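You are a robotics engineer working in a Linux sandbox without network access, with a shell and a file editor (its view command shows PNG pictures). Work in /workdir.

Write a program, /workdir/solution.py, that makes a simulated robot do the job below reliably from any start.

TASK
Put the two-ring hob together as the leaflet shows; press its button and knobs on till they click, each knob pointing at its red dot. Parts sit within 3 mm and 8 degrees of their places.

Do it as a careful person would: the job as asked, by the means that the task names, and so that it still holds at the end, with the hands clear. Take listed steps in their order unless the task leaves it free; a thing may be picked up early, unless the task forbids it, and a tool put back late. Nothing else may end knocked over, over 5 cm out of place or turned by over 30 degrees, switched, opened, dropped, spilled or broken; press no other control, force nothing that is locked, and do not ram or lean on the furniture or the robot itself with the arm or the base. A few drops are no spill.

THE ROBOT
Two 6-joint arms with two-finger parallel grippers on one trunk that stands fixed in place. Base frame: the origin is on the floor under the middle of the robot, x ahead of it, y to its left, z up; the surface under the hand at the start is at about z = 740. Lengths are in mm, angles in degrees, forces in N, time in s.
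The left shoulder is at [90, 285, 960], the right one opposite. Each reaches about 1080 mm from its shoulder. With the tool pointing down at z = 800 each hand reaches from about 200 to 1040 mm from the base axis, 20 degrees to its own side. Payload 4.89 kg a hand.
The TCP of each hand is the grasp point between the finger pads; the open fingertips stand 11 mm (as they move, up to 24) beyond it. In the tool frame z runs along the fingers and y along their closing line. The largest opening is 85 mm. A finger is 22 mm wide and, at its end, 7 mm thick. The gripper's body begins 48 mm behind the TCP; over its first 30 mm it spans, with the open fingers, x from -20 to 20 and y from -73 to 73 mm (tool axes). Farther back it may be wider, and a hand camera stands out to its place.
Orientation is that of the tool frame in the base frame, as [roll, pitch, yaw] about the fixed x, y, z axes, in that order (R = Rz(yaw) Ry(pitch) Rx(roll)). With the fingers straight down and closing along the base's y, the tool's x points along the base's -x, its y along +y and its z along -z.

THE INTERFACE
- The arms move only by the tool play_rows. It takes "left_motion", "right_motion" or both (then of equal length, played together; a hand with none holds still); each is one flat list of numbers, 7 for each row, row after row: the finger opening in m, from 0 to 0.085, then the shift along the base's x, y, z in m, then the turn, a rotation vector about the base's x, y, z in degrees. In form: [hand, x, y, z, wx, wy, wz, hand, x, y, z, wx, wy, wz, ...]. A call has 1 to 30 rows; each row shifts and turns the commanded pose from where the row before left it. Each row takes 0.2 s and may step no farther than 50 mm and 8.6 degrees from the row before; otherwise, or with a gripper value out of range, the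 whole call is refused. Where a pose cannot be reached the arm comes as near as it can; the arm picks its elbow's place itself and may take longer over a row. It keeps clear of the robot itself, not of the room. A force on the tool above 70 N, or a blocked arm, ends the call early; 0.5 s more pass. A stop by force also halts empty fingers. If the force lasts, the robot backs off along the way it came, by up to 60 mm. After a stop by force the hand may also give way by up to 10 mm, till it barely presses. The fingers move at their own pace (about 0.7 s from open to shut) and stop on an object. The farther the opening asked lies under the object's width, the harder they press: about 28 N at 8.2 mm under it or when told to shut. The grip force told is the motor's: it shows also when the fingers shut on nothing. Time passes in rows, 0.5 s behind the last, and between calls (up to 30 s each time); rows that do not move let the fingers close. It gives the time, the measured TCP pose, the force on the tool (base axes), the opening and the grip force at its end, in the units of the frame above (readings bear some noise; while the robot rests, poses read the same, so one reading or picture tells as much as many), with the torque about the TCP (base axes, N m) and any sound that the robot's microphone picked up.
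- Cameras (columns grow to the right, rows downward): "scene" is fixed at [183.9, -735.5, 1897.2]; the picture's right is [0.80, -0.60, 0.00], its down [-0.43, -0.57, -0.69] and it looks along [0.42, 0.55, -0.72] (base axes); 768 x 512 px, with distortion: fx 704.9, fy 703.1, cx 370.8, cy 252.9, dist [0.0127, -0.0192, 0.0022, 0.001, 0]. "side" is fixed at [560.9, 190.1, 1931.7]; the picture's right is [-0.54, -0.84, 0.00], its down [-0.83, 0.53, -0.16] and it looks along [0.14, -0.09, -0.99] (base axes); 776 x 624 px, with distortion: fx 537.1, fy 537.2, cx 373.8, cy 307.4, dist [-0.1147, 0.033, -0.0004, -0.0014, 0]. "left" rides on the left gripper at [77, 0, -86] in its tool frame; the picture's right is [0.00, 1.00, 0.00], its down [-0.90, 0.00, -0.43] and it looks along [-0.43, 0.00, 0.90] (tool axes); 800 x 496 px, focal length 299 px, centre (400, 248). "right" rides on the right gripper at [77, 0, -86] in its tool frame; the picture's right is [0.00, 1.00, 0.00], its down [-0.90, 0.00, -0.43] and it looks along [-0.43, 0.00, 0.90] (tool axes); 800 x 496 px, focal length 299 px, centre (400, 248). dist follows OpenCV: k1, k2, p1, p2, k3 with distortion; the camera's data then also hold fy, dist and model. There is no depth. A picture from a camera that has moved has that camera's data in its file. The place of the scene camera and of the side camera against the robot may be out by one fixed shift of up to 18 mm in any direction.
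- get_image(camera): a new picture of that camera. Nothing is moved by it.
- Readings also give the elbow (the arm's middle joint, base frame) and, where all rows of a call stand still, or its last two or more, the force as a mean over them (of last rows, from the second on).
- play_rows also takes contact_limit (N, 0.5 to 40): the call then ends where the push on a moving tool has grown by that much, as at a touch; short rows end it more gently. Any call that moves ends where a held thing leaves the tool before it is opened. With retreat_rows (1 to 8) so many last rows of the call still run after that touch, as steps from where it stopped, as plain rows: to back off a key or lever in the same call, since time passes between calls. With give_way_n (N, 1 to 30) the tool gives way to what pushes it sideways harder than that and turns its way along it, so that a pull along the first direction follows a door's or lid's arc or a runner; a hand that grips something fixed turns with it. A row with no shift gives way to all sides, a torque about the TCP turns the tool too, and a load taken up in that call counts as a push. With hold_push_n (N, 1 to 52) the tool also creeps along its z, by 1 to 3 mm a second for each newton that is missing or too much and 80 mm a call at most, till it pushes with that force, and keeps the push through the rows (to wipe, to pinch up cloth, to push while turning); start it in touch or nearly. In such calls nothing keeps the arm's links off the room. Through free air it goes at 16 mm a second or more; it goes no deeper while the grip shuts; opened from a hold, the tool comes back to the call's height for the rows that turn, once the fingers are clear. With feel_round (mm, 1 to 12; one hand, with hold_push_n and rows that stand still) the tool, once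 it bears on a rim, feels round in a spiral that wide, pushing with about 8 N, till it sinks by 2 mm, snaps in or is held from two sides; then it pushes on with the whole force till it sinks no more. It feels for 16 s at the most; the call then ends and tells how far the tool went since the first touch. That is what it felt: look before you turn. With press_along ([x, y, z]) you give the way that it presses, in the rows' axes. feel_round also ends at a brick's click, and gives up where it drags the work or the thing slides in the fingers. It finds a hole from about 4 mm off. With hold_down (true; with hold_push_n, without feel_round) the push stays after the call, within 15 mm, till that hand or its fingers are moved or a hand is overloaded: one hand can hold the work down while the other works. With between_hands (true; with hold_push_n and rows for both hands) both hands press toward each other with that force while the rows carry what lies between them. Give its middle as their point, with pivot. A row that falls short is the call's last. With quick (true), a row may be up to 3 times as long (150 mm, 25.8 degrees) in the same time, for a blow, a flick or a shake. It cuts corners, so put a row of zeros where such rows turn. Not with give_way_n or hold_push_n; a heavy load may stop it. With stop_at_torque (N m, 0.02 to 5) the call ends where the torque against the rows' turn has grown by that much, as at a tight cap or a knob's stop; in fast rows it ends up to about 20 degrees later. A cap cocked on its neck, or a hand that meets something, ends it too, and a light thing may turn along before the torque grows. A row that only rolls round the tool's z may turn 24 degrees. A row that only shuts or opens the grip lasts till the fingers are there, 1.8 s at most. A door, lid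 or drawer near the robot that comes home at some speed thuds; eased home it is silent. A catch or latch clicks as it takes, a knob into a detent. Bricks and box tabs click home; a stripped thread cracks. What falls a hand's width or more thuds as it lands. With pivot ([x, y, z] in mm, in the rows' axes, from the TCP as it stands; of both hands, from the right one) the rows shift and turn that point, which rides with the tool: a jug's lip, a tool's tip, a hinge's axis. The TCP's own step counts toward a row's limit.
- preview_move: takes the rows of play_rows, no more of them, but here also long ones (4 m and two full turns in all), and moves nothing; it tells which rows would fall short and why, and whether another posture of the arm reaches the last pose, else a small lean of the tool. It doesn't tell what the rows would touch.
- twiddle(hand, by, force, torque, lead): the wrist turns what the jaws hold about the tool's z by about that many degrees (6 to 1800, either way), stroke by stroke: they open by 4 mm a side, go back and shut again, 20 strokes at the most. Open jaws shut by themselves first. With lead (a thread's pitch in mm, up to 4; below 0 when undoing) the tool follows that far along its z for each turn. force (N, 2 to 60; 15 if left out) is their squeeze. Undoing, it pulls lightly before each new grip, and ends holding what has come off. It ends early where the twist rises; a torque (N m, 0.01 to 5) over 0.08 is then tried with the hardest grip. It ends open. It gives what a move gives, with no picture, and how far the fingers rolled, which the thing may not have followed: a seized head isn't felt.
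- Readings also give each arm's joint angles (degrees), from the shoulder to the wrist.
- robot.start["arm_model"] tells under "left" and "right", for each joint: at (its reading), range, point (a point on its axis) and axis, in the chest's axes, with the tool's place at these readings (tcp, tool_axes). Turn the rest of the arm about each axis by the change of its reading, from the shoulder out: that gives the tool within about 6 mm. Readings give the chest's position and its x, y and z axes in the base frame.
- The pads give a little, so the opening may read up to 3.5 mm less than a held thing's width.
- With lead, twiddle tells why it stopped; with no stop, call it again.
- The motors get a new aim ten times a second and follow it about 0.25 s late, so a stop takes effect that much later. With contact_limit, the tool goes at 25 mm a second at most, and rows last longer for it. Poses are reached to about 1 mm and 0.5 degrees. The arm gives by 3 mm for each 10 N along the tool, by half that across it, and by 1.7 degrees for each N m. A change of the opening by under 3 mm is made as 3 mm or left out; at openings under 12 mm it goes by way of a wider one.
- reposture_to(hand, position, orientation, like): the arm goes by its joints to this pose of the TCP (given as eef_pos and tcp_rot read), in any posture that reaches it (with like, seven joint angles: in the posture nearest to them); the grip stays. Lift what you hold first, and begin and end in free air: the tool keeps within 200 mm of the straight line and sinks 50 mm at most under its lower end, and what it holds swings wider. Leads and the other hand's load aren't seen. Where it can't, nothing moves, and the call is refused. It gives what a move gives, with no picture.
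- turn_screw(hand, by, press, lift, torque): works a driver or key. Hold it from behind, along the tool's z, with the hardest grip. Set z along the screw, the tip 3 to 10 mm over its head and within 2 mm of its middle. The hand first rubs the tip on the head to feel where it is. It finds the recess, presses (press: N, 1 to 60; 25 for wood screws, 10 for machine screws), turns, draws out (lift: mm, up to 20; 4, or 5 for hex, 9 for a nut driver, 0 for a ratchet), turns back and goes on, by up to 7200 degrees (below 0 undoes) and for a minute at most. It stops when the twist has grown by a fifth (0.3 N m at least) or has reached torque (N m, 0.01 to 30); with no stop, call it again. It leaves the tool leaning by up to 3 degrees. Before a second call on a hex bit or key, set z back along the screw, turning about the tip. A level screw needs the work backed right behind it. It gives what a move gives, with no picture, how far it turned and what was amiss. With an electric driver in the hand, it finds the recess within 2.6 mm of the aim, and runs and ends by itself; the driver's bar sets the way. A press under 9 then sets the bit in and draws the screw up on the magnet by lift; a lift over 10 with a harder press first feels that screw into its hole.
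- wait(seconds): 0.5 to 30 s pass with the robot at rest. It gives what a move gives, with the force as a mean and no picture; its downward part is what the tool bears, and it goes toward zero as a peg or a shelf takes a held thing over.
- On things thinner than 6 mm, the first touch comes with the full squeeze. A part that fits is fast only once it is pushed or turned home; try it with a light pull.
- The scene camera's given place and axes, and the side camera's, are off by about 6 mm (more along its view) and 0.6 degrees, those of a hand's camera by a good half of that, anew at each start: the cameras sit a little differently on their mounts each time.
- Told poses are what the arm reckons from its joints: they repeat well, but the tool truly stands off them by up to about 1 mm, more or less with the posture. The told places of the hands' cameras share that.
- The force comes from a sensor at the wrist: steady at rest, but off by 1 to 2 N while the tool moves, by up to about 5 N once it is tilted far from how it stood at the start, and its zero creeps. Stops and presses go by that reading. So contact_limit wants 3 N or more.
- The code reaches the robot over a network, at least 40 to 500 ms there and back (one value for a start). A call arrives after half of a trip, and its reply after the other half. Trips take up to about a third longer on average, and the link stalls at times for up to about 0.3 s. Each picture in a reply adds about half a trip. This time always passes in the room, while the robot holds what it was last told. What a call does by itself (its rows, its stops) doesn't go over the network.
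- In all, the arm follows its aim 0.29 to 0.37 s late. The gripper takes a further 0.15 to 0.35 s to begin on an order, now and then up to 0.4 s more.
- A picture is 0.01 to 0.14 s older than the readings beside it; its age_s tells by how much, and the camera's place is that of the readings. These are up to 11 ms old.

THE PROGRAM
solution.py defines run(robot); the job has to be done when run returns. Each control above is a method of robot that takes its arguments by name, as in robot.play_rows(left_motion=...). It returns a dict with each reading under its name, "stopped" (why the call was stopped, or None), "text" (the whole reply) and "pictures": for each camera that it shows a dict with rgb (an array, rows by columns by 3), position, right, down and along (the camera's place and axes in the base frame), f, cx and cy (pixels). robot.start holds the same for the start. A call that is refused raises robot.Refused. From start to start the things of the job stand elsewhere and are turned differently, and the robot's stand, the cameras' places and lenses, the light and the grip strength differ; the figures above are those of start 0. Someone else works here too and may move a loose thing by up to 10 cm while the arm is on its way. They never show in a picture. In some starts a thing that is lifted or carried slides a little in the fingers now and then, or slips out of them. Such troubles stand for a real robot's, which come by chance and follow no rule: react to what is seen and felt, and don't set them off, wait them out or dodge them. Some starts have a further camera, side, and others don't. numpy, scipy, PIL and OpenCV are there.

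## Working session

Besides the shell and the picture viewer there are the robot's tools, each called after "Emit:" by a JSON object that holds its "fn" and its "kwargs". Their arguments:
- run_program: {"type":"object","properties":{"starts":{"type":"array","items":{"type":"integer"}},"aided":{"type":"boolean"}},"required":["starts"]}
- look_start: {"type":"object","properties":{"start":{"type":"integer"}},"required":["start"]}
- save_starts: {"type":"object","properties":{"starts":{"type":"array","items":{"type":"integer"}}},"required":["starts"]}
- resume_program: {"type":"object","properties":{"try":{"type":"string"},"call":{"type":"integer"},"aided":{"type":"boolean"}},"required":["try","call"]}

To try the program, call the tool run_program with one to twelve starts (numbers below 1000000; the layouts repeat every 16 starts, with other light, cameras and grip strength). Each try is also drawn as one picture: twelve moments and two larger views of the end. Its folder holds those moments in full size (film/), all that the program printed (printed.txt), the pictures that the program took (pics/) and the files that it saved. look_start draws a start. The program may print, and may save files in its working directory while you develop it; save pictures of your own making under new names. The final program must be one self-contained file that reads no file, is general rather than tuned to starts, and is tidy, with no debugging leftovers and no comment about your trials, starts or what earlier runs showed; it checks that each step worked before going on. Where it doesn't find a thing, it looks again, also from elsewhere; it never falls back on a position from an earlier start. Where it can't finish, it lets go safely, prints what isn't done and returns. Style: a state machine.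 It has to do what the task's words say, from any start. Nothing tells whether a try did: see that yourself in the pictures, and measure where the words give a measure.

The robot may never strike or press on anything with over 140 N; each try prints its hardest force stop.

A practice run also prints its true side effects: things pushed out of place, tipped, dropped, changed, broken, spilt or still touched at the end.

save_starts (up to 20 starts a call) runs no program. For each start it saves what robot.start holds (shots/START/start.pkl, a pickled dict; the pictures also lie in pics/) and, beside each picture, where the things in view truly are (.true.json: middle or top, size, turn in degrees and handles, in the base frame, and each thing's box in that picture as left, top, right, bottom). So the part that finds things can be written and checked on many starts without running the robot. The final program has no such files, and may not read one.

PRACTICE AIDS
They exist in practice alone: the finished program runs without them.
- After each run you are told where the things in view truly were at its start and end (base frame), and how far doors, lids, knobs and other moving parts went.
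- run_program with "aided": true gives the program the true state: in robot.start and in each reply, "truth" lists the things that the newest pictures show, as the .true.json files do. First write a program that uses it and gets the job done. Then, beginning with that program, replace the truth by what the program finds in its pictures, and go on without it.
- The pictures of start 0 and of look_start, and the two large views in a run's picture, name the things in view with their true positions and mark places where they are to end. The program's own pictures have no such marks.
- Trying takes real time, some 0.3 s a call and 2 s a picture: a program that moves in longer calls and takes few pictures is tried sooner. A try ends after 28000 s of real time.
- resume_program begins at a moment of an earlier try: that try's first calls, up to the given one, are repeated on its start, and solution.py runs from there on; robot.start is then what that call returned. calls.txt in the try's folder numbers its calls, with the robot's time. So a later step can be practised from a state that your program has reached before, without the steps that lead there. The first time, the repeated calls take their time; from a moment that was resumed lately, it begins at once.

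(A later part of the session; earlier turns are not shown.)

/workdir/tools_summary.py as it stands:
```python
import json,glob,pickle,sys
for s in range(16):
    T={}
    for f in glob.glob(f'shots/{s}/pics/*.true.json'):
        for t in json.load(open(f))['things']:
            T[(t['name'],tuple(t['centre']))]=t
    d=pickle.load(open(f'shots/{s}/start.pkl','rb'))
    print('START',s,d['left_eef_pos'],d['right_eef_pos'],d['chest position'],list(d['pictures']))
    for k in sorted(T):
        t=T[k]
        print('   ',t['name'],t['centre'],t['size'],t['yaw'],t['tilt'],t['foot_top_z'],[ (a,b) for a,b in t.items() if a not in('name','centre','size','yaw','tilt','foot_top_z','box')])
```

View /workdir/v/side0.png

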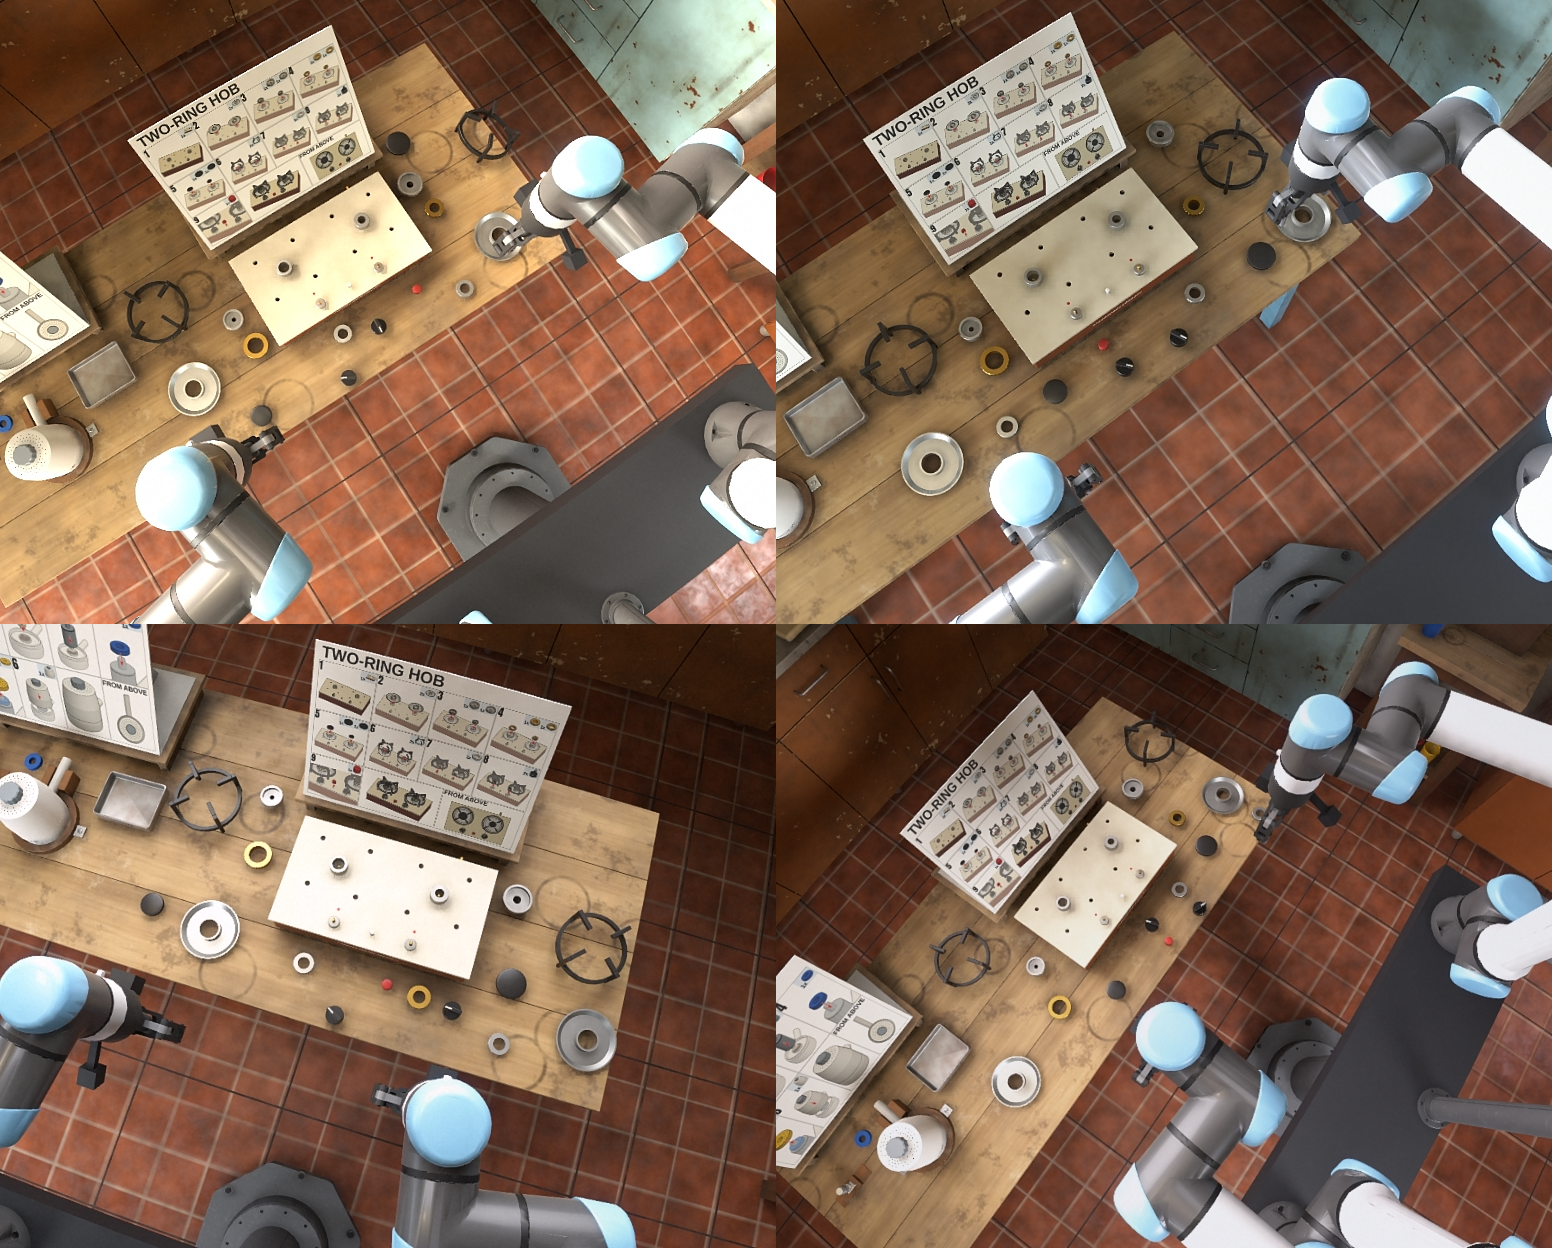

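```bash
cd /workdir; python3 tools_summary.py | tail -n +150 | sed 's/\[\]//; s/\.0//g' | cut -c1-100
```

```text
    small flame ring [596, -223, 747] [44, 42, 14] 10 0 [740, 754] 
    two-ring hob [821, -95, 786] [380, 233, 92] -90 0 [740, 832] 
START 9 [629.8, 301.9, 1043.4] [720.3, -328.1, 1013.8] [0, 0.1, 960] ['scene', 'right', 'left', 'sid
    drip dish [638, -440, 747] [116, 116, 15] -152 0 [740, 755] 
    drip dish [693, 394, 747] [116, 116, 15] -170 0 [740, 755] 
    gas knob [578, -167, 754] [34, 34, 28] -146 0 [740, 768] 
    gas knob [613, -32, 754] [34, 34, 28] 4 0 [740, 768] 
    igniter button [670, -179, 748] [20, 20, 16] 146 0 [740, 756] 
    knob collar [583, 98, 744] [40, 38, 9] 170 0 [740, 749] 
    knob collar [626, -236, 744] [40, 38, 9] -9 0 [740, 749] 
    large burner [886, -301, 753] [58, 55, 27] -178 0 [740, 767] 
    large burner cap [733, -287, 747] [58, 58, 14] 158 0 [740, 754] 
    large flame ring [795, 228, 747] [56, 53, 14] 21 0 [740, 754] 
    pan support [859, -446, 775] [138, 138, 70] -118 0 [740, 810] 
    pan support [953, 349, 775] [138, 138, 70] -82 0 [740, 810] 
    small burner [618, 237, 753] [46, 44, 27] 156 0 [740, 767] 
    small burner cap [694, 251, 747] [46, 46, 14] -4 0 [740, 754] 
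    small flame ring [650, -117, 747] [44, 42, 14] -105 0 [740, 754] 
    two-ring hob [822, -45, 786] [380, 233, 92] -90 0 [740, 832] 
START 10 [634.2, 181.8, 1064.7] [710.6, -357.3, 1017.6] [-0.1, 0.2, 959.9] ['scene', 'right', 'left'
    drip dish [684, -493, 747] [116, 116, 15] -81 0 [740, 755] 
    drip dish [696, 236, 747] [116, 116, 15] 175 0 [740, 755] 
    gas knob [619, -43, 754] [34, 34, 28] 92 0 [740, 768] 
    gas knob [651, -118, 754] [34, 34, 28] 112 0 [740, 768] 
    igniter button [701, -93, 748] [20, 20, 16] 69 0 [740, 756] 
    knob collar [669, 20, 744] [40, 38, 9] -114 0 [740, 749] 
    knob collar [677, -194, 744] [40, 38, 9] 169 0 [740, 749] 
    large burner [1021, -356, 753] [58, 55, 27] -178 0 [740, 767] 
    large burner cap [752, -361, 747] [58, 58, 14] -148 0 [740, 754] 
    large flame ring [886, 158, 747] [56, 53, 14] 78 0 [740, 754] 
    pan support [879, 311, 775] [138, 138, 70] -87 0 [740, 810] 
    pan support [986, -501, 775] [138, 138, 70] 16 0 [740, 810] 
    small burner [969, 151, 753] [46, 44, 27] 61 0 [740, 767] 
    small burner cap [701, 107, 747] [46, 46, 14] -2 0 [740, 754] 
    small flame ring [897, -361, 747] [44, 42, 14] -176 0 [740, 754] 
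    two-ring hob [871, -95, 786] [380, 233, 92] -90 0 [740, 832] 
START 11 [555.7, 70.7, 1079.8] [545.9, -332.8, 1111.5] [-0.1, -0.1, 960.1] ['scene', 'right', 'left'
    drip dish [597, 369, 747] [116, 116, 15] -173 0 [740, 755] 
    drip dish [612, -521, 747] [116, 116, 15] 162 0 [740, 755] 
    gas knob [475, -102, 754] [34, 34, 28] 28 0 [740, 768] 
    gas knob [497, -184, 754] [34, 34, 28] 87 0 [740, 768] 
    igniter button [556, -127, 748] [20, 20, 16] 106 0 [740, 756] 
    knob collar [539, -42, 744] [40, 38, 9] -108 0 [740, 749] 
    knob collar [558, -203, 744] [40, 38, 9] -78 0 [740, 749] 
    large burner [795, -361, 753] [58, 55, 27] -100 0 [740, 767] 
    large burner cap [515, -365, 747] [58, 58, 14] -21 0 [740, 754] 
    large flame ring [774, 155, 747] [56, 53, 14] -6 0 [740, 754] 
    pan support [781, -493, 775] [138, 138, 70] 100 0 [740, 810] 
    pan support [845, 297, 775] [138, 138, 70] -91 0 [740, 810] 
    small burner [670, 180, 753] [46, 44, 27] -149 0 [740, 767] 
    small burner cap [518, 43, 747] [46, 46, 14] 122 0 [740, 754] 
    small flame ring [656, -394, 747] [44, 42, 14] 18 0 [740, 754] 
    two-ring hob [722, -95, 786] [380, 233, 92] -90 0 [740, 832] 
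START 12 [591.1, 278.6, 1097.4] [522.7, -203, 1072.4] [-0.2, -0.1, 960] ['scene', 'right', 'left', '
    drip dish [697, -400, 747] [116, 116, 15] -95 0 [740, 755] 
    drip dish [744, 412, 747] [116, 116, 15] -91 0 [740, 755] 
    gas knob [651, -148, 754] [34, 34, 28] 23 0 [740, 768] 
    gas knob [706, 94, 754] [34, 34, 28] -122 0 [740, 768] 
    igniter button [670, -37, 748] [20, 20, 16] -91 0 [740, 756] 
    knob collar [655, 208, 744] [40, 38, 9] -56 0 [740, 749] 
    knob collar [718, -89, 744] [40, 38, 9] 173 0 [740, 749] 
    large burner [876, -260, 753] [58, 55, 27] 93 0 [740, 767] 
    large burner cap [746, -254, 747] [58, 58, 14] -110 0 [740, 754] 
    large flame ring [920, 259, 747] [56, 53, 14] -88 0 [740, 754] 
    pan support [894, -400, 775] [138, 138, 70] -115 0 [740, 810] 
    pan support [939, 406, 775] [138, 138, 70] -97 0 [740, 810] 
    small burner [1013, 259, 753] [46, 44, 27] 109 0 [740, 767] 
    small burner cap [813, 239, 747] [46, 46, 14] 170 0 [740, 753] 
    small flame ring [1026, -247, 747] [44, 42, 14] -144 0 [740, 754] 
START 13 [555.5, 309.4, 1109] [543.8, -135.8, 1046.4] [-0.1, -0.1, 960] ['scene', 'right', 'left', '
    drip dish [531, 438, 747] [116, 116, 15] 154 0 [740, 755] 
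    drip dish [566, -370, 747] [116, 116, 15] -85 0 [740, 755] 
    gas knob [548, 137, 754] [34, 34, 28] -11 0 [740, 768] 
    gas knob [562, -10, 754] [34, 34, 28] -93 0 [740, 768] 
    igniter button [502, 60, 748] [20, 20, 16] -48 0 [740, 756] 
    knob collar [624, -254, 744] [40, 38, 9] 38 0 [740, 749] 
    knob collar [640, 262, 744] [40, 38, 9] 66 0 [740, 749] 
    large burner [728, -267, 753] [58, 55, 27] -15 0 [740, 767] 
    large burner cap [503, -189, 747] [58, 58, 14] 90 0 [740, 754] 
    large flame ring [852, 301, 747] [56, 53, 14] 7 0 [740, 754] 
    pan support [726, 380, 775] [138, 138, 70] -84 0 [740, 810] 
    pan support [759, -420, 775] [138, 138, 70] 30 0 [740, 810] 
    small burner [740, 243, 753] [46, 44, 27] 89 0 [740, 767] 
    small burner cap [531, 247, 747] [46, 46, 14] -152 0 [740, 754] 
    small flame ring [874, -263, 747] [44, 42, 14] 177 0 [740, 754] 
    two-ring hob [721, 5, 786] [380, 233, 92] -90 0 [740, 832] 
START 14 [624.1, 319.1, 1080.3] [549.4, -113.9, 1111.1] [0, 0.1, 960.2] ['scene', 'right', 'left', '
    drip dish [615, -370, 747] [116, 116, 15] -14 0 [740, 755] 
    drip dish [667, 491, 747] [116, 116, 15] -67 0 [740, 755] 
    gas knob [557, 173, 754] [34, 34, 28] 156 0 [740, 768] 
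    gas knob [584, 7, 754] [34, 34, 28] 127 0 [740, 768] 
    igniter button [609, 73, 748] [20, 20, 16] -56 0 [740, 756] 
    knob collar [594, -67, 744] [40, 38, 9] 103 0 [740, 749] 
    knob collar [636, 336, 744] [40, 38, 9] -102 0 [740, 749] 
    large burner [915, -302, 753] [58, 55, 27] 25 0 [740, 767] 
    large burner cap [581, -197, 747] [58, 58, 14] -89 0 [740, 754] 
    large flame ring [665, 261, 747] [56, 53, 14] -101 0 [740, 754] 
    pan support [780, -384, 775] [138, 138, 70] -94 0 [740, 810] 
    pan support [932, 367, 775] [138, 138, 70] -179 0 [740, 810] 
    small burner [549, 269, 753] [46, 44, 27] 79 0 [740, 767] 
    small burner cap [786, 300, 747] [46, 46, 14] -131 0 [740, 754] 
    small flame ring [766, -243, 747] [44, 42, 14] 125 0 [740, 754] 
    two-ring hob [771, 5, 786] [380, 233, 92] -90 0 [740, 832] 
START 15 [523.1, 202.4, 1025.4] [551.4, -284.1, 1068.2] [0.1, 0, 960.1] ['scene', 'right', 'left', '
    drip dish [637, 447, 747] [116, 116, 15] -13 0 [740, 755] 
    drip dish [732, -390, 747] [116, 116, 15] 1 0 [740, 755] 
    gas knob [609, -139, 754] [34, 34, 28] 7 0 [740, 768] 
    gas knob [621, 98, 754] [34, 34, 28] 62 0 [740, 768] 
    igniter button [587, -20, 748] [20, 20, 16] 31 0 [740, 756] 
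    knob collar [645, -72, 744] [40, 38, 9] -64 0 [740, 749] 
    knob collar [757, -502, 744] [40, 38, 9] 138 0 [740, 749] 
    large burner [892, -306, 753] [58, 55, 27] 53 0 [740, 767] 
    large burner cap [629, -276, 747] [58, 58, 14] -29 0 [740, 754] 
    large flame ring [658, 285, 747] [56, 53, 14] 117 0 [740, 754] 
    pan support [851, 352, 775] [138, 138, 70] -92 0 [740, 810] 
    pan support [932, -441, 775] [138, 138, 70] -3 0 [740, 810] 
    small burner [797, 198, 753] [46, 44, 27] -101 0 [740, 767] 
    small burner cap [619, 184, 747] [46, 46, 14] -178 0 [740, 754] 
    small flame ring [756, -284, 747] [44, 42, 14] 109 0 [740, 754] 
```

View /workdir/v/leaf.png

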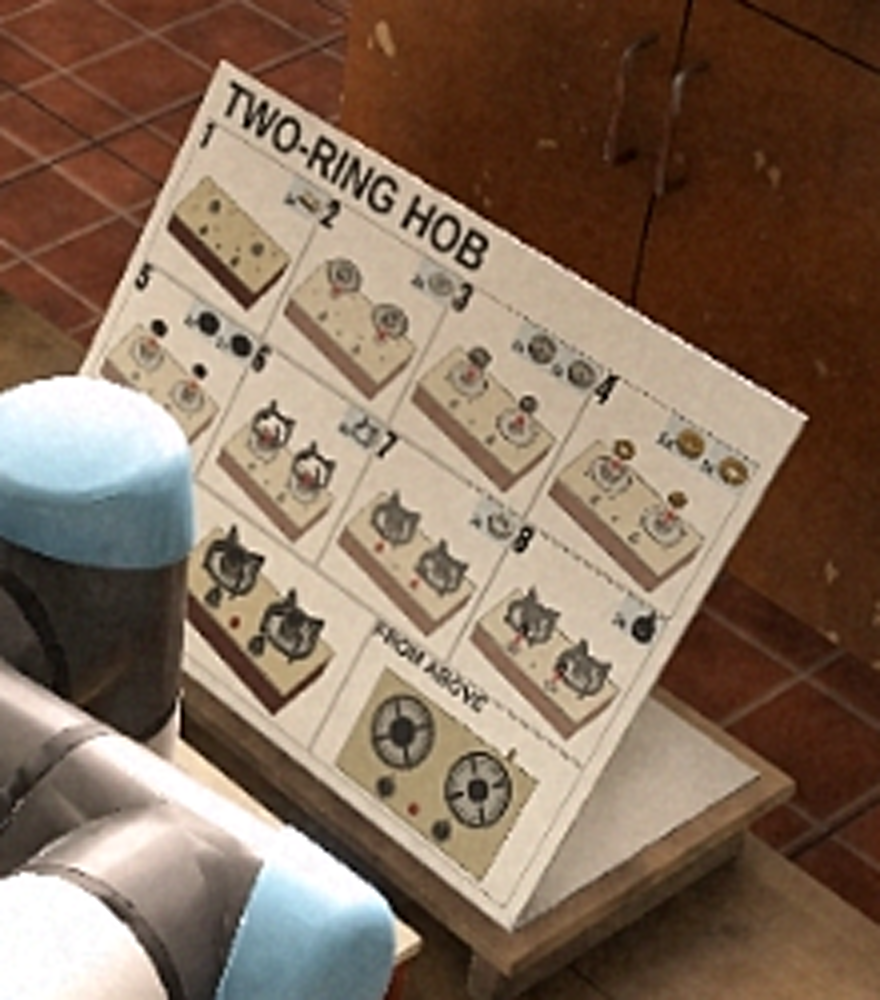

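```bash
cd /workdir; mkdir -p dev; cat > dev/geo.py <<'E'
import numpy as np, cv2, json, pickle
def load(path):
    d=json.load(open(path+'.json'))
    for k in ('position','right','down','along'): d[k]=np.array(d[k],float)
    d['rgb']=cv2.imread(path+'.png')[:,:,::-1].copy()
    return d
def K(p): return np.array([[p['f'],0,p['cx']],[0,p.get('fy',p['f']),p['cy']],[0,0,1.]])
def Rc(p):
    M=np.array([p['right'],p['down'],p['along']],float)
    u,s,vt=np.linalg.svd(M); return u@vt
def proj(p,X):
    X=np.asarray(X,float).reshape(-1,3)
    c=(X-p['position'])@Rc(p).T
    d=np.array(p.get('dist',np.zeros(5)),float)
    return cv2.projectPoints(c,np.zeros(3),np.zeros(3),K(p),d)[0].reshape(-1,2)
def ray(p,uv):
    uv=np.asarray(uv,float).reshape(-1,1,2)
    d=np.array(p.get('dist',np.zeros(5)),float)
    n=cv2.undistortPoints(uv,K(p),d).reshape(-1,2)
    r=np.c_[n,np.ones(len(n))]@Rc(p)
    return r/np.linalg.norm(r,axis=1,keepdims=True)
def onz(p,uv,z):
    r=ray(p,uv); t=(z-p['position'][2])/r[:,2]
    return p['position']+r*t[:,None]
def tri(obs):
    A=np.zeros((3,3));b=np.zeros(3)
    for p,uv in obs:
        r=ray(p,uv)[0]; M=np.eye(3)-np.outer(r,r); A+=M; b+=M@p['position']
    return np.linalg.solve(A,b)
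def ortho(p,cx,cy,z,half,res):
    # picture up = +x, picture right = -y
    hx,hy=(half,half) if np.isscalar(half) else half
    xs=cx+hx-np.arange(int(2*hx/res))*res; ys=cy+hy-np.arange(int(2*hy/res))*res
    Y,X=np.meshgrid(ys,xs)
    uv=proj(p,np.c_[X.ravel(),Y.ravel(),np.full(X.size,z)]).astype(np.float32)
    return cv2.remap(p['rgb'],uv[:,0].reshape(X.shape),uv[:,1].reshape(X.shape),cv2.INTER_CUBIC)
def save(n,im): cv2.imwrite(n,np.ascontiguousarray(im[:,:,::-1]) if im.ndim==3 else im)
E
cd dev; python3 -c "
from geo import *
a=load('../shots/0/pics/000_scene');b=load('../shots/0/pics/000_side')
for u,v in [((435,55),(128,138)),((581,143),(331,26)),((508,272),(373,153))]: print(tri([(a,u),(b,v)]))
print(onz(b,[(213,252)],830))
print(onz(b,[(229,262),(377,171),(432,249),(279,346)],803))
"
```

```text
[1168.52461296  316.88667178 1066.01791999]
[1165.53151741 -105.83382444 1069.89191498]
[1022.34674281 -104.58587079  793.69554656]
[[1001.36056559  315.2229289   830.        ]]
[[973.15730898 299.71740873 803.        ]
 [974.62957841 -84.93713225 803.        ]
 [757.87983105 -87.36463135 803.        ]
 [757.09204435 301.94814843 803.        ]]
```

```bash
cd /workdir; cat > dev/base.py <<'E'
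import numpy as np, cv2, json, pickle, time
from scipy.spatial.transform import Rotation as Rot
def rpy(a): return Rot.from_euler('xyz',a,degrees=True).as_matrix()
def rz(a): return Rot.from_euler('z',a,degrees=True).as_matrix()
def ry(a): return Rot.from_euler('y',a,degrees=True).as_matrix()
def rx(a): return Rot.from_euler('x',a,degrees=True).as_matrix()
DOWN=rpy([180,0,180])
CAM=np.array([77.,0,-86])
class Arm:
    def __init__(s,robot,side):
        s.robot=robot;s.side=side;s.take(robot.start);s.open=s.width
        s.open=min(s.open,85)
    def take(s,r):
        s.r=r;k=s.side
        s.p=np.array(r[k+'_eef_pos'],float);s.R=rpy(r[k+'_tcp_rot']);s.width=r[k+'_gripper_width']
        s.f=np.array(r[k+'_contact_force']);s.t=np.array(r[k+'_wrist_torque']);s.q=r[k+'_joint angles'];s.g=r[k+'_grip_force']
    def rows(s,way,step=45,turn=8):
        p,R=s.p,s.R;out=[]
        for (p1,R1,o) in way:
            p1=p if p1 is None else np.array(p1,float);R1=R if R1 is None else R1
            if o is not None: s.open=o
            d=p1-p;w=Rot.from_matrix(R1@R.T).as_rotvec(degrees=True)
            n=max(1,int(np.ceil(max(np.linalg.norm(d)/step,np.linalg.norm(w)/turn))))
            out+=[[s.open/1000,*(d/n/1000),*(w/n)]]*n
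            p,R=p1,R1
        return out
    def play(s,rows,**kw):
        for i in range(0,len(rows),30):
            r=s.robot.play_rows(**{s.side+'_motion':[float(x) for row in rows[i:i+30] for x in row]},**kw)
            s.take(r)
            if r['stopped']: print('STOP',r['stopped']);break
        return r
    def go(s,p=None,R=None,o=None,step=45,turn=8,**kw):
        return s.play(s.rows([(p,R,o)],step,turn),**kw)
    def pic(s):
        r=s.robot.get_image(camera=s.side);return r['pictures'][s.side]
    def show(s,t=''):
        print(t,s.side,'t',s.r['clock'],'p',s.p,'rot',s.r[s.side+'_tcp_rot'],'w',s.width,'g',s.g,'f',s.f,'tq',s.t,'q',s.q)
E
cat > solution.py <<'E'
import sys; sys.path.insert(0,'/workdir/dev')
from base import *
def run(robot):
    L=Arm(robot,'left');R=Arm(robot,'right')
    R.go([560,-350,1080]);R.show()
    up=np.array([.468,0,.884]);n=np.array([-.884,0,.468])
    T=ry(-48)@DOWN
    for h in (265,170,85):
        for y in (235,105,-25) if h!=170 else (-25,105,235):
            c=np.array([1022,y,794])+up*h+n*(165 if h>100 else 190)
            r=L.go(c-T@CAM,T);L.show()
            p=L.pic()
    print(r['text']); print(r.keys(), r['pictures'].keys())
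    L.go([700,105,1050],DOWN)
E
```

```text
(no output)
```

Emit:
{"fn": "run_program", "kwargs": {"starts": [0]}}

```text
start 0: the program ran to its end; ended at 20 s after 20 calls; force stops 0; side effects: none; picture: runs/002_start0/film.png
truly, at the start (base frame, mm): drip dish middle [786.0, 507.0, 747.0], turned -73.0 degrees; large burner middle [921.0, -142.0, 753.0], turned -91.0 degrees; large flame ring middle [794.0, 344.0, 747.0], turned -176.0 degrees; large burner cap middle [1025.0, -178.0, 747.0], turned -155.0 degrees; pan support middle [971.0, 488.0, 775.0], turned -108.0 degrees; knob collar middle [714.0, 169.0, 744.0], turned -64.0 degrees; drip dish middle [712.0, -249.0, 747.0], turned -98.0 degrees; small burner middle [867.0, 355.0, 753.0], turned -75.0 degrees; small flame ring middle [846.0, -160.0, 747.0], turned -70.0 degrees; small burner cap middle [658.0, 411.0, 747.0], turned -4.0 degrees; pan support middle [934.0, -369.0, 760.0], turned 89.0 degrees; knob collar middle [653.0, -113.0, 744.0], turned -92.0 degrees; gas knob middle [625.0, 210.0, 754.0], turned -30.0 degrees; gas knob middle [685.0, 95.0, 754.0], turned 83.0 degrees; igniter button middle [709.0, -22.0, 748.0], turned 89.0 degrees; two-ring hob middle [871.0, 105.0, 786.0], turned -90.0 degrees
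truly, at the end (base frame, mm): drip dish middle [786.0, 507.0, 747.0], turned -73.0 degrees; large burner middle [921.0, -142.0, 753.0], turned -91.0 degrees; large flame ring middle [794.0, 344.0, 747.0], turned -176.0 degrees; large burner cap middle [1025.0, -178.0, 747.0], turned -155.0 degrees; pan support middle [971.0, 488.0, 775.0], turned -108.0 degrees; knob collar middle [714.0, 169.0, 744.0], turned -64.0 degrees; drip dish middle [712.0, -249.0, 747.0], turned -98.0 degrees; small burner middle [867.0, 355.0, 753.0], turned -75.0 degrees; small flame ring middle [846.0, -160.0, 747.0], turned -70.0 degrees; small burner cap middle [658.0, 411.0, 747.0], turned -4.0 degrees; pan support middle [934.0, -369.0, 760.0], turned 89.0 degrees; knob collar middle [653.0, -113.0, 744.0], turned -92.0 degrees; gas knob middle [625.0, 210.0, 754.0], turned -30.0 degrees; gas knob middle [685.0, 95.0, 754.0], turned 83.0 degrees; igniter button middle [709.0, -22.0, 748.0], turned 89.0 degrees; two-ring hob middle [871.0, 105.0, 786.0], turned -90.0 degrees
 [1071.9  244.7 1105. ] rot [-179.9, 44.5, -179.9] w 85.2 g 0.0 f [ 0.4 -0.8 -0.9] tq [ 0.05 -0.03  0.11] q [2.8, 71.4, 0.0, 2.1, 117.9, 91.9, 2.0]
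 left t 7.5 p [1071.3  235.9 1104. ] rot [-179.8, 44.8, -179.9] w 85.2 g 0.1 f [ 0.1  0.1 -0.2] tq [-0.04  0.    0.03] q [3.4, 72.0, 0.0, 1.1, 117.8, 92.2, 2.4]
 left t 8.9 p [1069.9  208.2 1094.4] rot [180.0, 45.4, 180.0] w 85.2 g 0.1 f [ 0.8 -0.2  0.3] tq [-0.01  0.11  0.07] q [5.3, 72.8, 0.0, 1.3, 119.4, 93.7, 3.7]
 left t 10.6 p [1068.2  139.9 1045.6] rot [-179.8, 47.2, 180.0] w 85.2 g 0.0 f [ 0.5  0.  -0.1] tq [-0.04  0.05  0.04] q [9.8, 76.9, 0.0, 1.1, 124.9, 96.9, 6.7]
 left t 12.2 p [1071.5  235.5 1021.1] rot [-180.0, 47.9, 179.9] w 85.2 g 0.0 f [ 1.4 -0.7 -0.6] tq [0.03 0.06 0.11] q [3.5, 64.6, 0.0, 30.2, 142.7, 92.5, 2.2]
 left t 13.7 p [1009.3  234.8  957.7] rot [180.0, 48.4, 179.9] w 85.2 g 0.1 f [ 1.  -0.6 -0.1] tq [0.04 0.09 0.09] q [3.7, 55.9, 0.0, 57.3, 161.5, 92.7, 2.4]
 left t 15.3 p [1008.9  104.4  958. ] rot [-180.0, 47.8, -179.7] w 85.2 g 0.0 f [ 0.9 -0.1 -0.2] tq [-0.04  0.07  0.02] q [13.1, 62.4, 0.0, 43.9, 153.3, 99.8, 9.1]
 left t 17.0 p [1008.9  -24.3  957.8] rot [179.9, 48.1, 179.7] w 85.2 g 0.1 f [ 1.3 -0.9  0.6] tq [0.05 0.18 0.13] q [21.3, 78.4, 0.0, 11.4, 135.9, 105.6, 14.4]
clock: 17.0
left_eef_pos: [1008.9, -24.3, 957.8]
left_tcp_rot: [179.9, 48.1, 179.7]
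left_contact_force: [1.3, -0.9, 0.6]
left_wrist_torque: [0.05, 0.18, 0.13]
left_gripper_width: 85.2
left_grip_force: 0.1
left_joint angles: [21.3, 78.4, 0.0, 11.4, 135.9, 105.6, 14.4]
left_elbow: [444.8, 262.0, 1046.2]
right_eef_pos: [560.0, -349.7, 1080.1]
right_tcp_rot: [180.0, 0.0, -180.0]
right_contact_force: [0.5, 0.8, -0.1]
right_wrist_torque: [-0.11, 0.07, 0.0]
right_gripper_width: 85.2
right_grip_force: 0.0
right_joint angles: [-7.4, 0.0, 0.0, 99.2, 99.2, 90.0, -7.4]
right_elbow: [61.0, -413.1, 1384.9]
left joints allow a turn about the tool's z of: [190.0, -160.0]
chest position: [-0.1, -0.2, 959.9]
chest axes: [[1.0, -0.0002, 0.0], [0.0002, 1.0, 0.0], [0.0, 0.0, 1.0]]
dict_keys(['stopped', 'text', 'clock', 'left_eef_pos', 'left_tcp_rot', 'left_contact_force', 'left_wrist_torque', 'left_gripper_width', 'left_grip_force', 'left_joint angles', 'left_elbow', 'right_eef_pos', 'right_tcp_rot', 'right_contact_force', 'right_wrist_torque', 'right_gripper_width', 'right_grip_force', 'right_joint angles', 'right_elbow', "left joints allow a turn about the tool's z of", 'chest position', 'chest axes', 'pictures']) dict_keys([])
```

```bash
cd /workdir; ls runs/002_start0 runs/002_start0/pics; cat runs/002_start0/calls.txt | cut -c1-200; head -c 1500 runs/002_start0/printed.txt
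```

```text
runs/002_start0:
calls.txt
film
film.png
pics
printed.txt
solution.py

runs/002_start0/pics:
000_left.json
000_left.png
000_right.json
000_right.png
000_scene.json
000_scene.png
000_side.json
000_side.png
004_left.json
004_left.png
006_left.json
006_left.png
008_left.json
008_left.png
010_left.json
010_left.png
013_left.json
013_left.png
015_left.json
015_left.png
017_left.json
017_left.png
019_left.json
019_left.png
022_left.json
022_left.png
1 1.8 s play_rows
2 5.1 s play_rows
3 5.2 s get_image
4 6.3 s play_rows
5 6.5 s get_image
6 7.5 s play_rows
7 7.7 s get_image
8 8.9 s play_rows
9 9.1 s get_image
10 10.6 s play_rows
11 10.7 s get_image
12 12.2 s play_rows
13 12.4 s get_image
14 13.7 s play_rows
15 13.8 s get_image
16 15.3 s play_rows
17 15.4 s get_image
18 17.0 s play_rows
19 17.2 s get_image
20 19.8 s play_rows
 right t 1.8 p [ 560.1 -349.8 1080.1] rot [179.9, 0.1, -180.0] w 85.2 g 0.2 f [0.3 0.4 0.3] tq [-0.05  0.06 -0.01] q [-7.5, -0.1, 0.0, 99.3, 99.3, 89.8, -7.5]
 left t 5.1 p [1071.2  249.1 1105.3] rot [179.7, 44.1, 179.8] w 85.2 g 0.0 f [ 0.6  0.  -0.2] tq [-0.04  0.04  0.04] q [2.5, 71.1, 0.0, 2.3, 117.4, 91.9, 1.6]
 left t 6.3 p [1071.9  244.7 1105. ] rot [-179.9, 44.5, -179.9] w 85.2 g 0.0 f [ 0.4 -0.8 -0.9] tq [ 0.05 -0.03  0.11] q [2.8, 71.4, 0.0, 2.1, 117.9, 91.9, 2.0]
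 left t 7.5 p [1071.3  235.9 1104. ] rot [-179.8, 44.8, -179.9] w 85.2 g 0.1 f [ 0.1  0.1 -0.2] tq [-0.04  0.    0.03] q [3.4, 72.0, 0.0, 1.1, 117.8, 92.2, 2.4]
 left t 8.9 p [1069.9  208.2 1094.4] rot [180.0, 45.4, 180.0] w 85.2 g 0.1 f [ 0.8 -0.2  0.3] tq [-0.01  0.11  0.07] q [5.3, 72.8, 0.0, 1.3, 119.4, 93.7, 3.7]
 left t 10.6 p [1068.2  139.9 1045.6] rot [-179.8, 47.2, 180.0] w 85.2 g 0.0 f [ 0.5  0.  -0.1] tq [-0.04  0.05  0.04] q [9.8, 76.9, 0.0, 1.1, 124.9, 96.9, 6.7]
 left t 12.2 p [1071.5  235.5 1021.1] rot [-180.0, 47.9, 179.9] w 85.2 g 0.0 f [ 1.4 -0.7 -0.6] tq [0.03 0.06 0.11] q [3.5, 64.6, 0.0, 30.2, 142.7, 92.5, 2.2]
 left t 13.7 p [1009.3  234.8  957.7] rot [180.0, 48.4, 179.9] w 85.2 g 0.1 f [ 1.  -0.6 -0.1] tq [0.04 0.09 0.09] q [3.7, 55.9, 0.0, 57.3, 161.5, 92.7, 2.4]
 left t 15.3 p [1008.9  104.4  958. ] rot [-180.0, 47.8, -179.7] w 85.2 g 0.0 f [ 0.9 -0.1 -0.2] tq [-0.04  0.07  0.02] q [13.1, 62.4, 0.0, 43.9, 153.3, 99.8, 9.1]
 left t 17.0 p [1008.9  -24.3  957.8] rot [179.9, 48.1, 179
```

View /workdir/runs/002_start0/film.png

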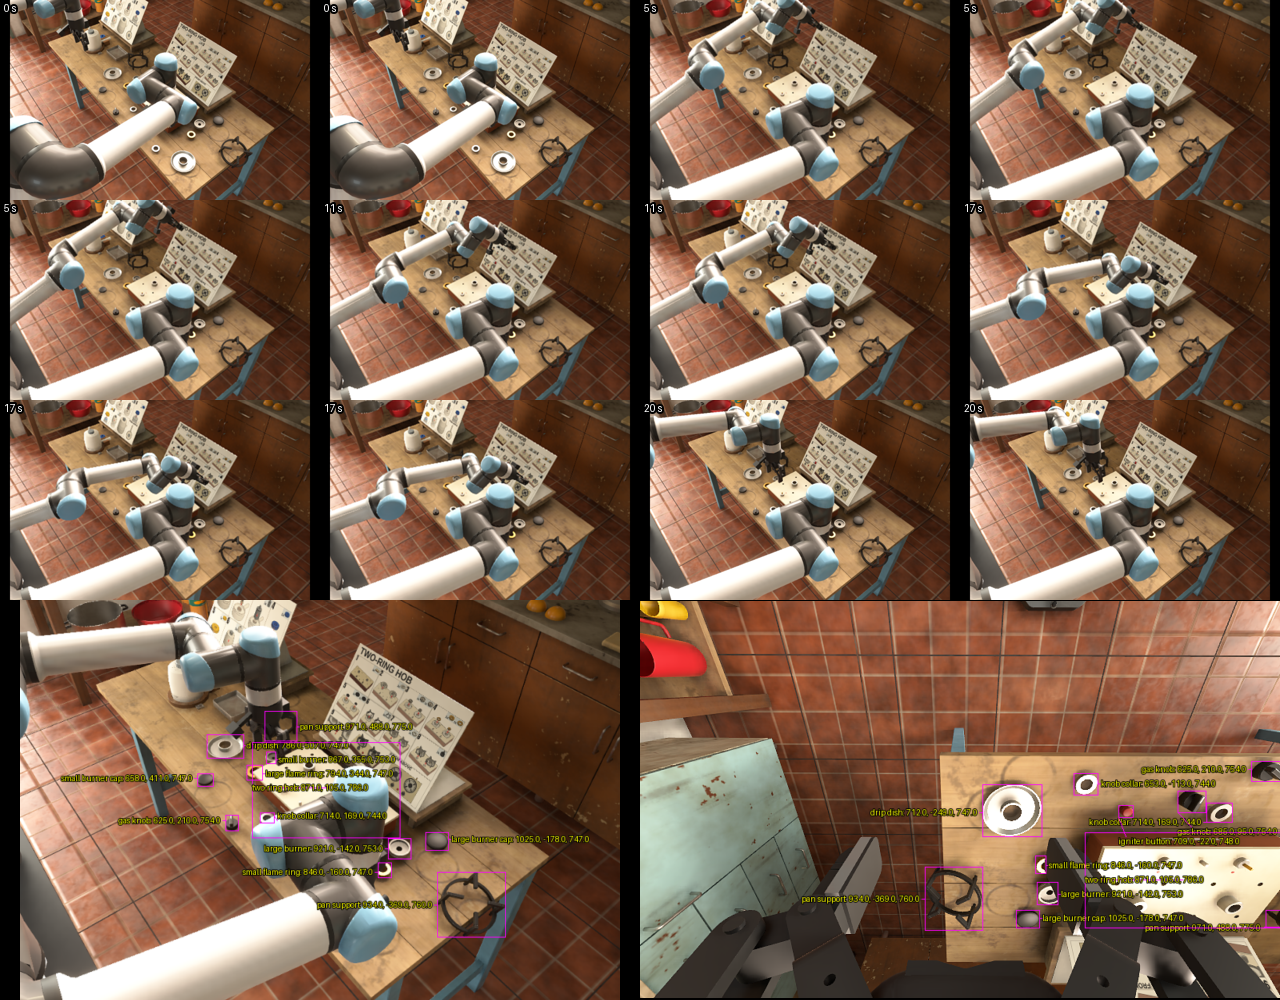

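```bash
cd /workdir/dev; cat > leaf.py <<'E'
from geo import *
import sys
up=np.array([.468,0,.884])
def rect(p,y0,y1,h0,h1,res):
    ys=np.arange(y0,y1,-res);hs=np.arange(h1,h0,-res)
    Y,H=np.meshgrid(ys,hs)
    X=np.array([1022,0,794])+H.reshape(-1,1)*up+np.c_[0*Y.ravel(),Y.ravel(),0*Y.ravel()]
    uv=proj(p,X).astype(np.float32)
    return cv2.remap(p['rgb'],uv[:,0].reshape(Y.shape),uv[:,1].reshape(Y.shape),cv2.INTER_CUBIC)
if __name__=='__main__':
    d='../runs/002_start0/pics/'
    a=[rect(load(d+n+'_left'),330,-120,-10,320,0.6) for n in ('008','013','017','022')]
    save('../v/leaf.png',np.vstack([np.hstack(a[:2]),np.hstack(a[2:])]))
E
python3 leaf.py
```

```text
(no output)
```

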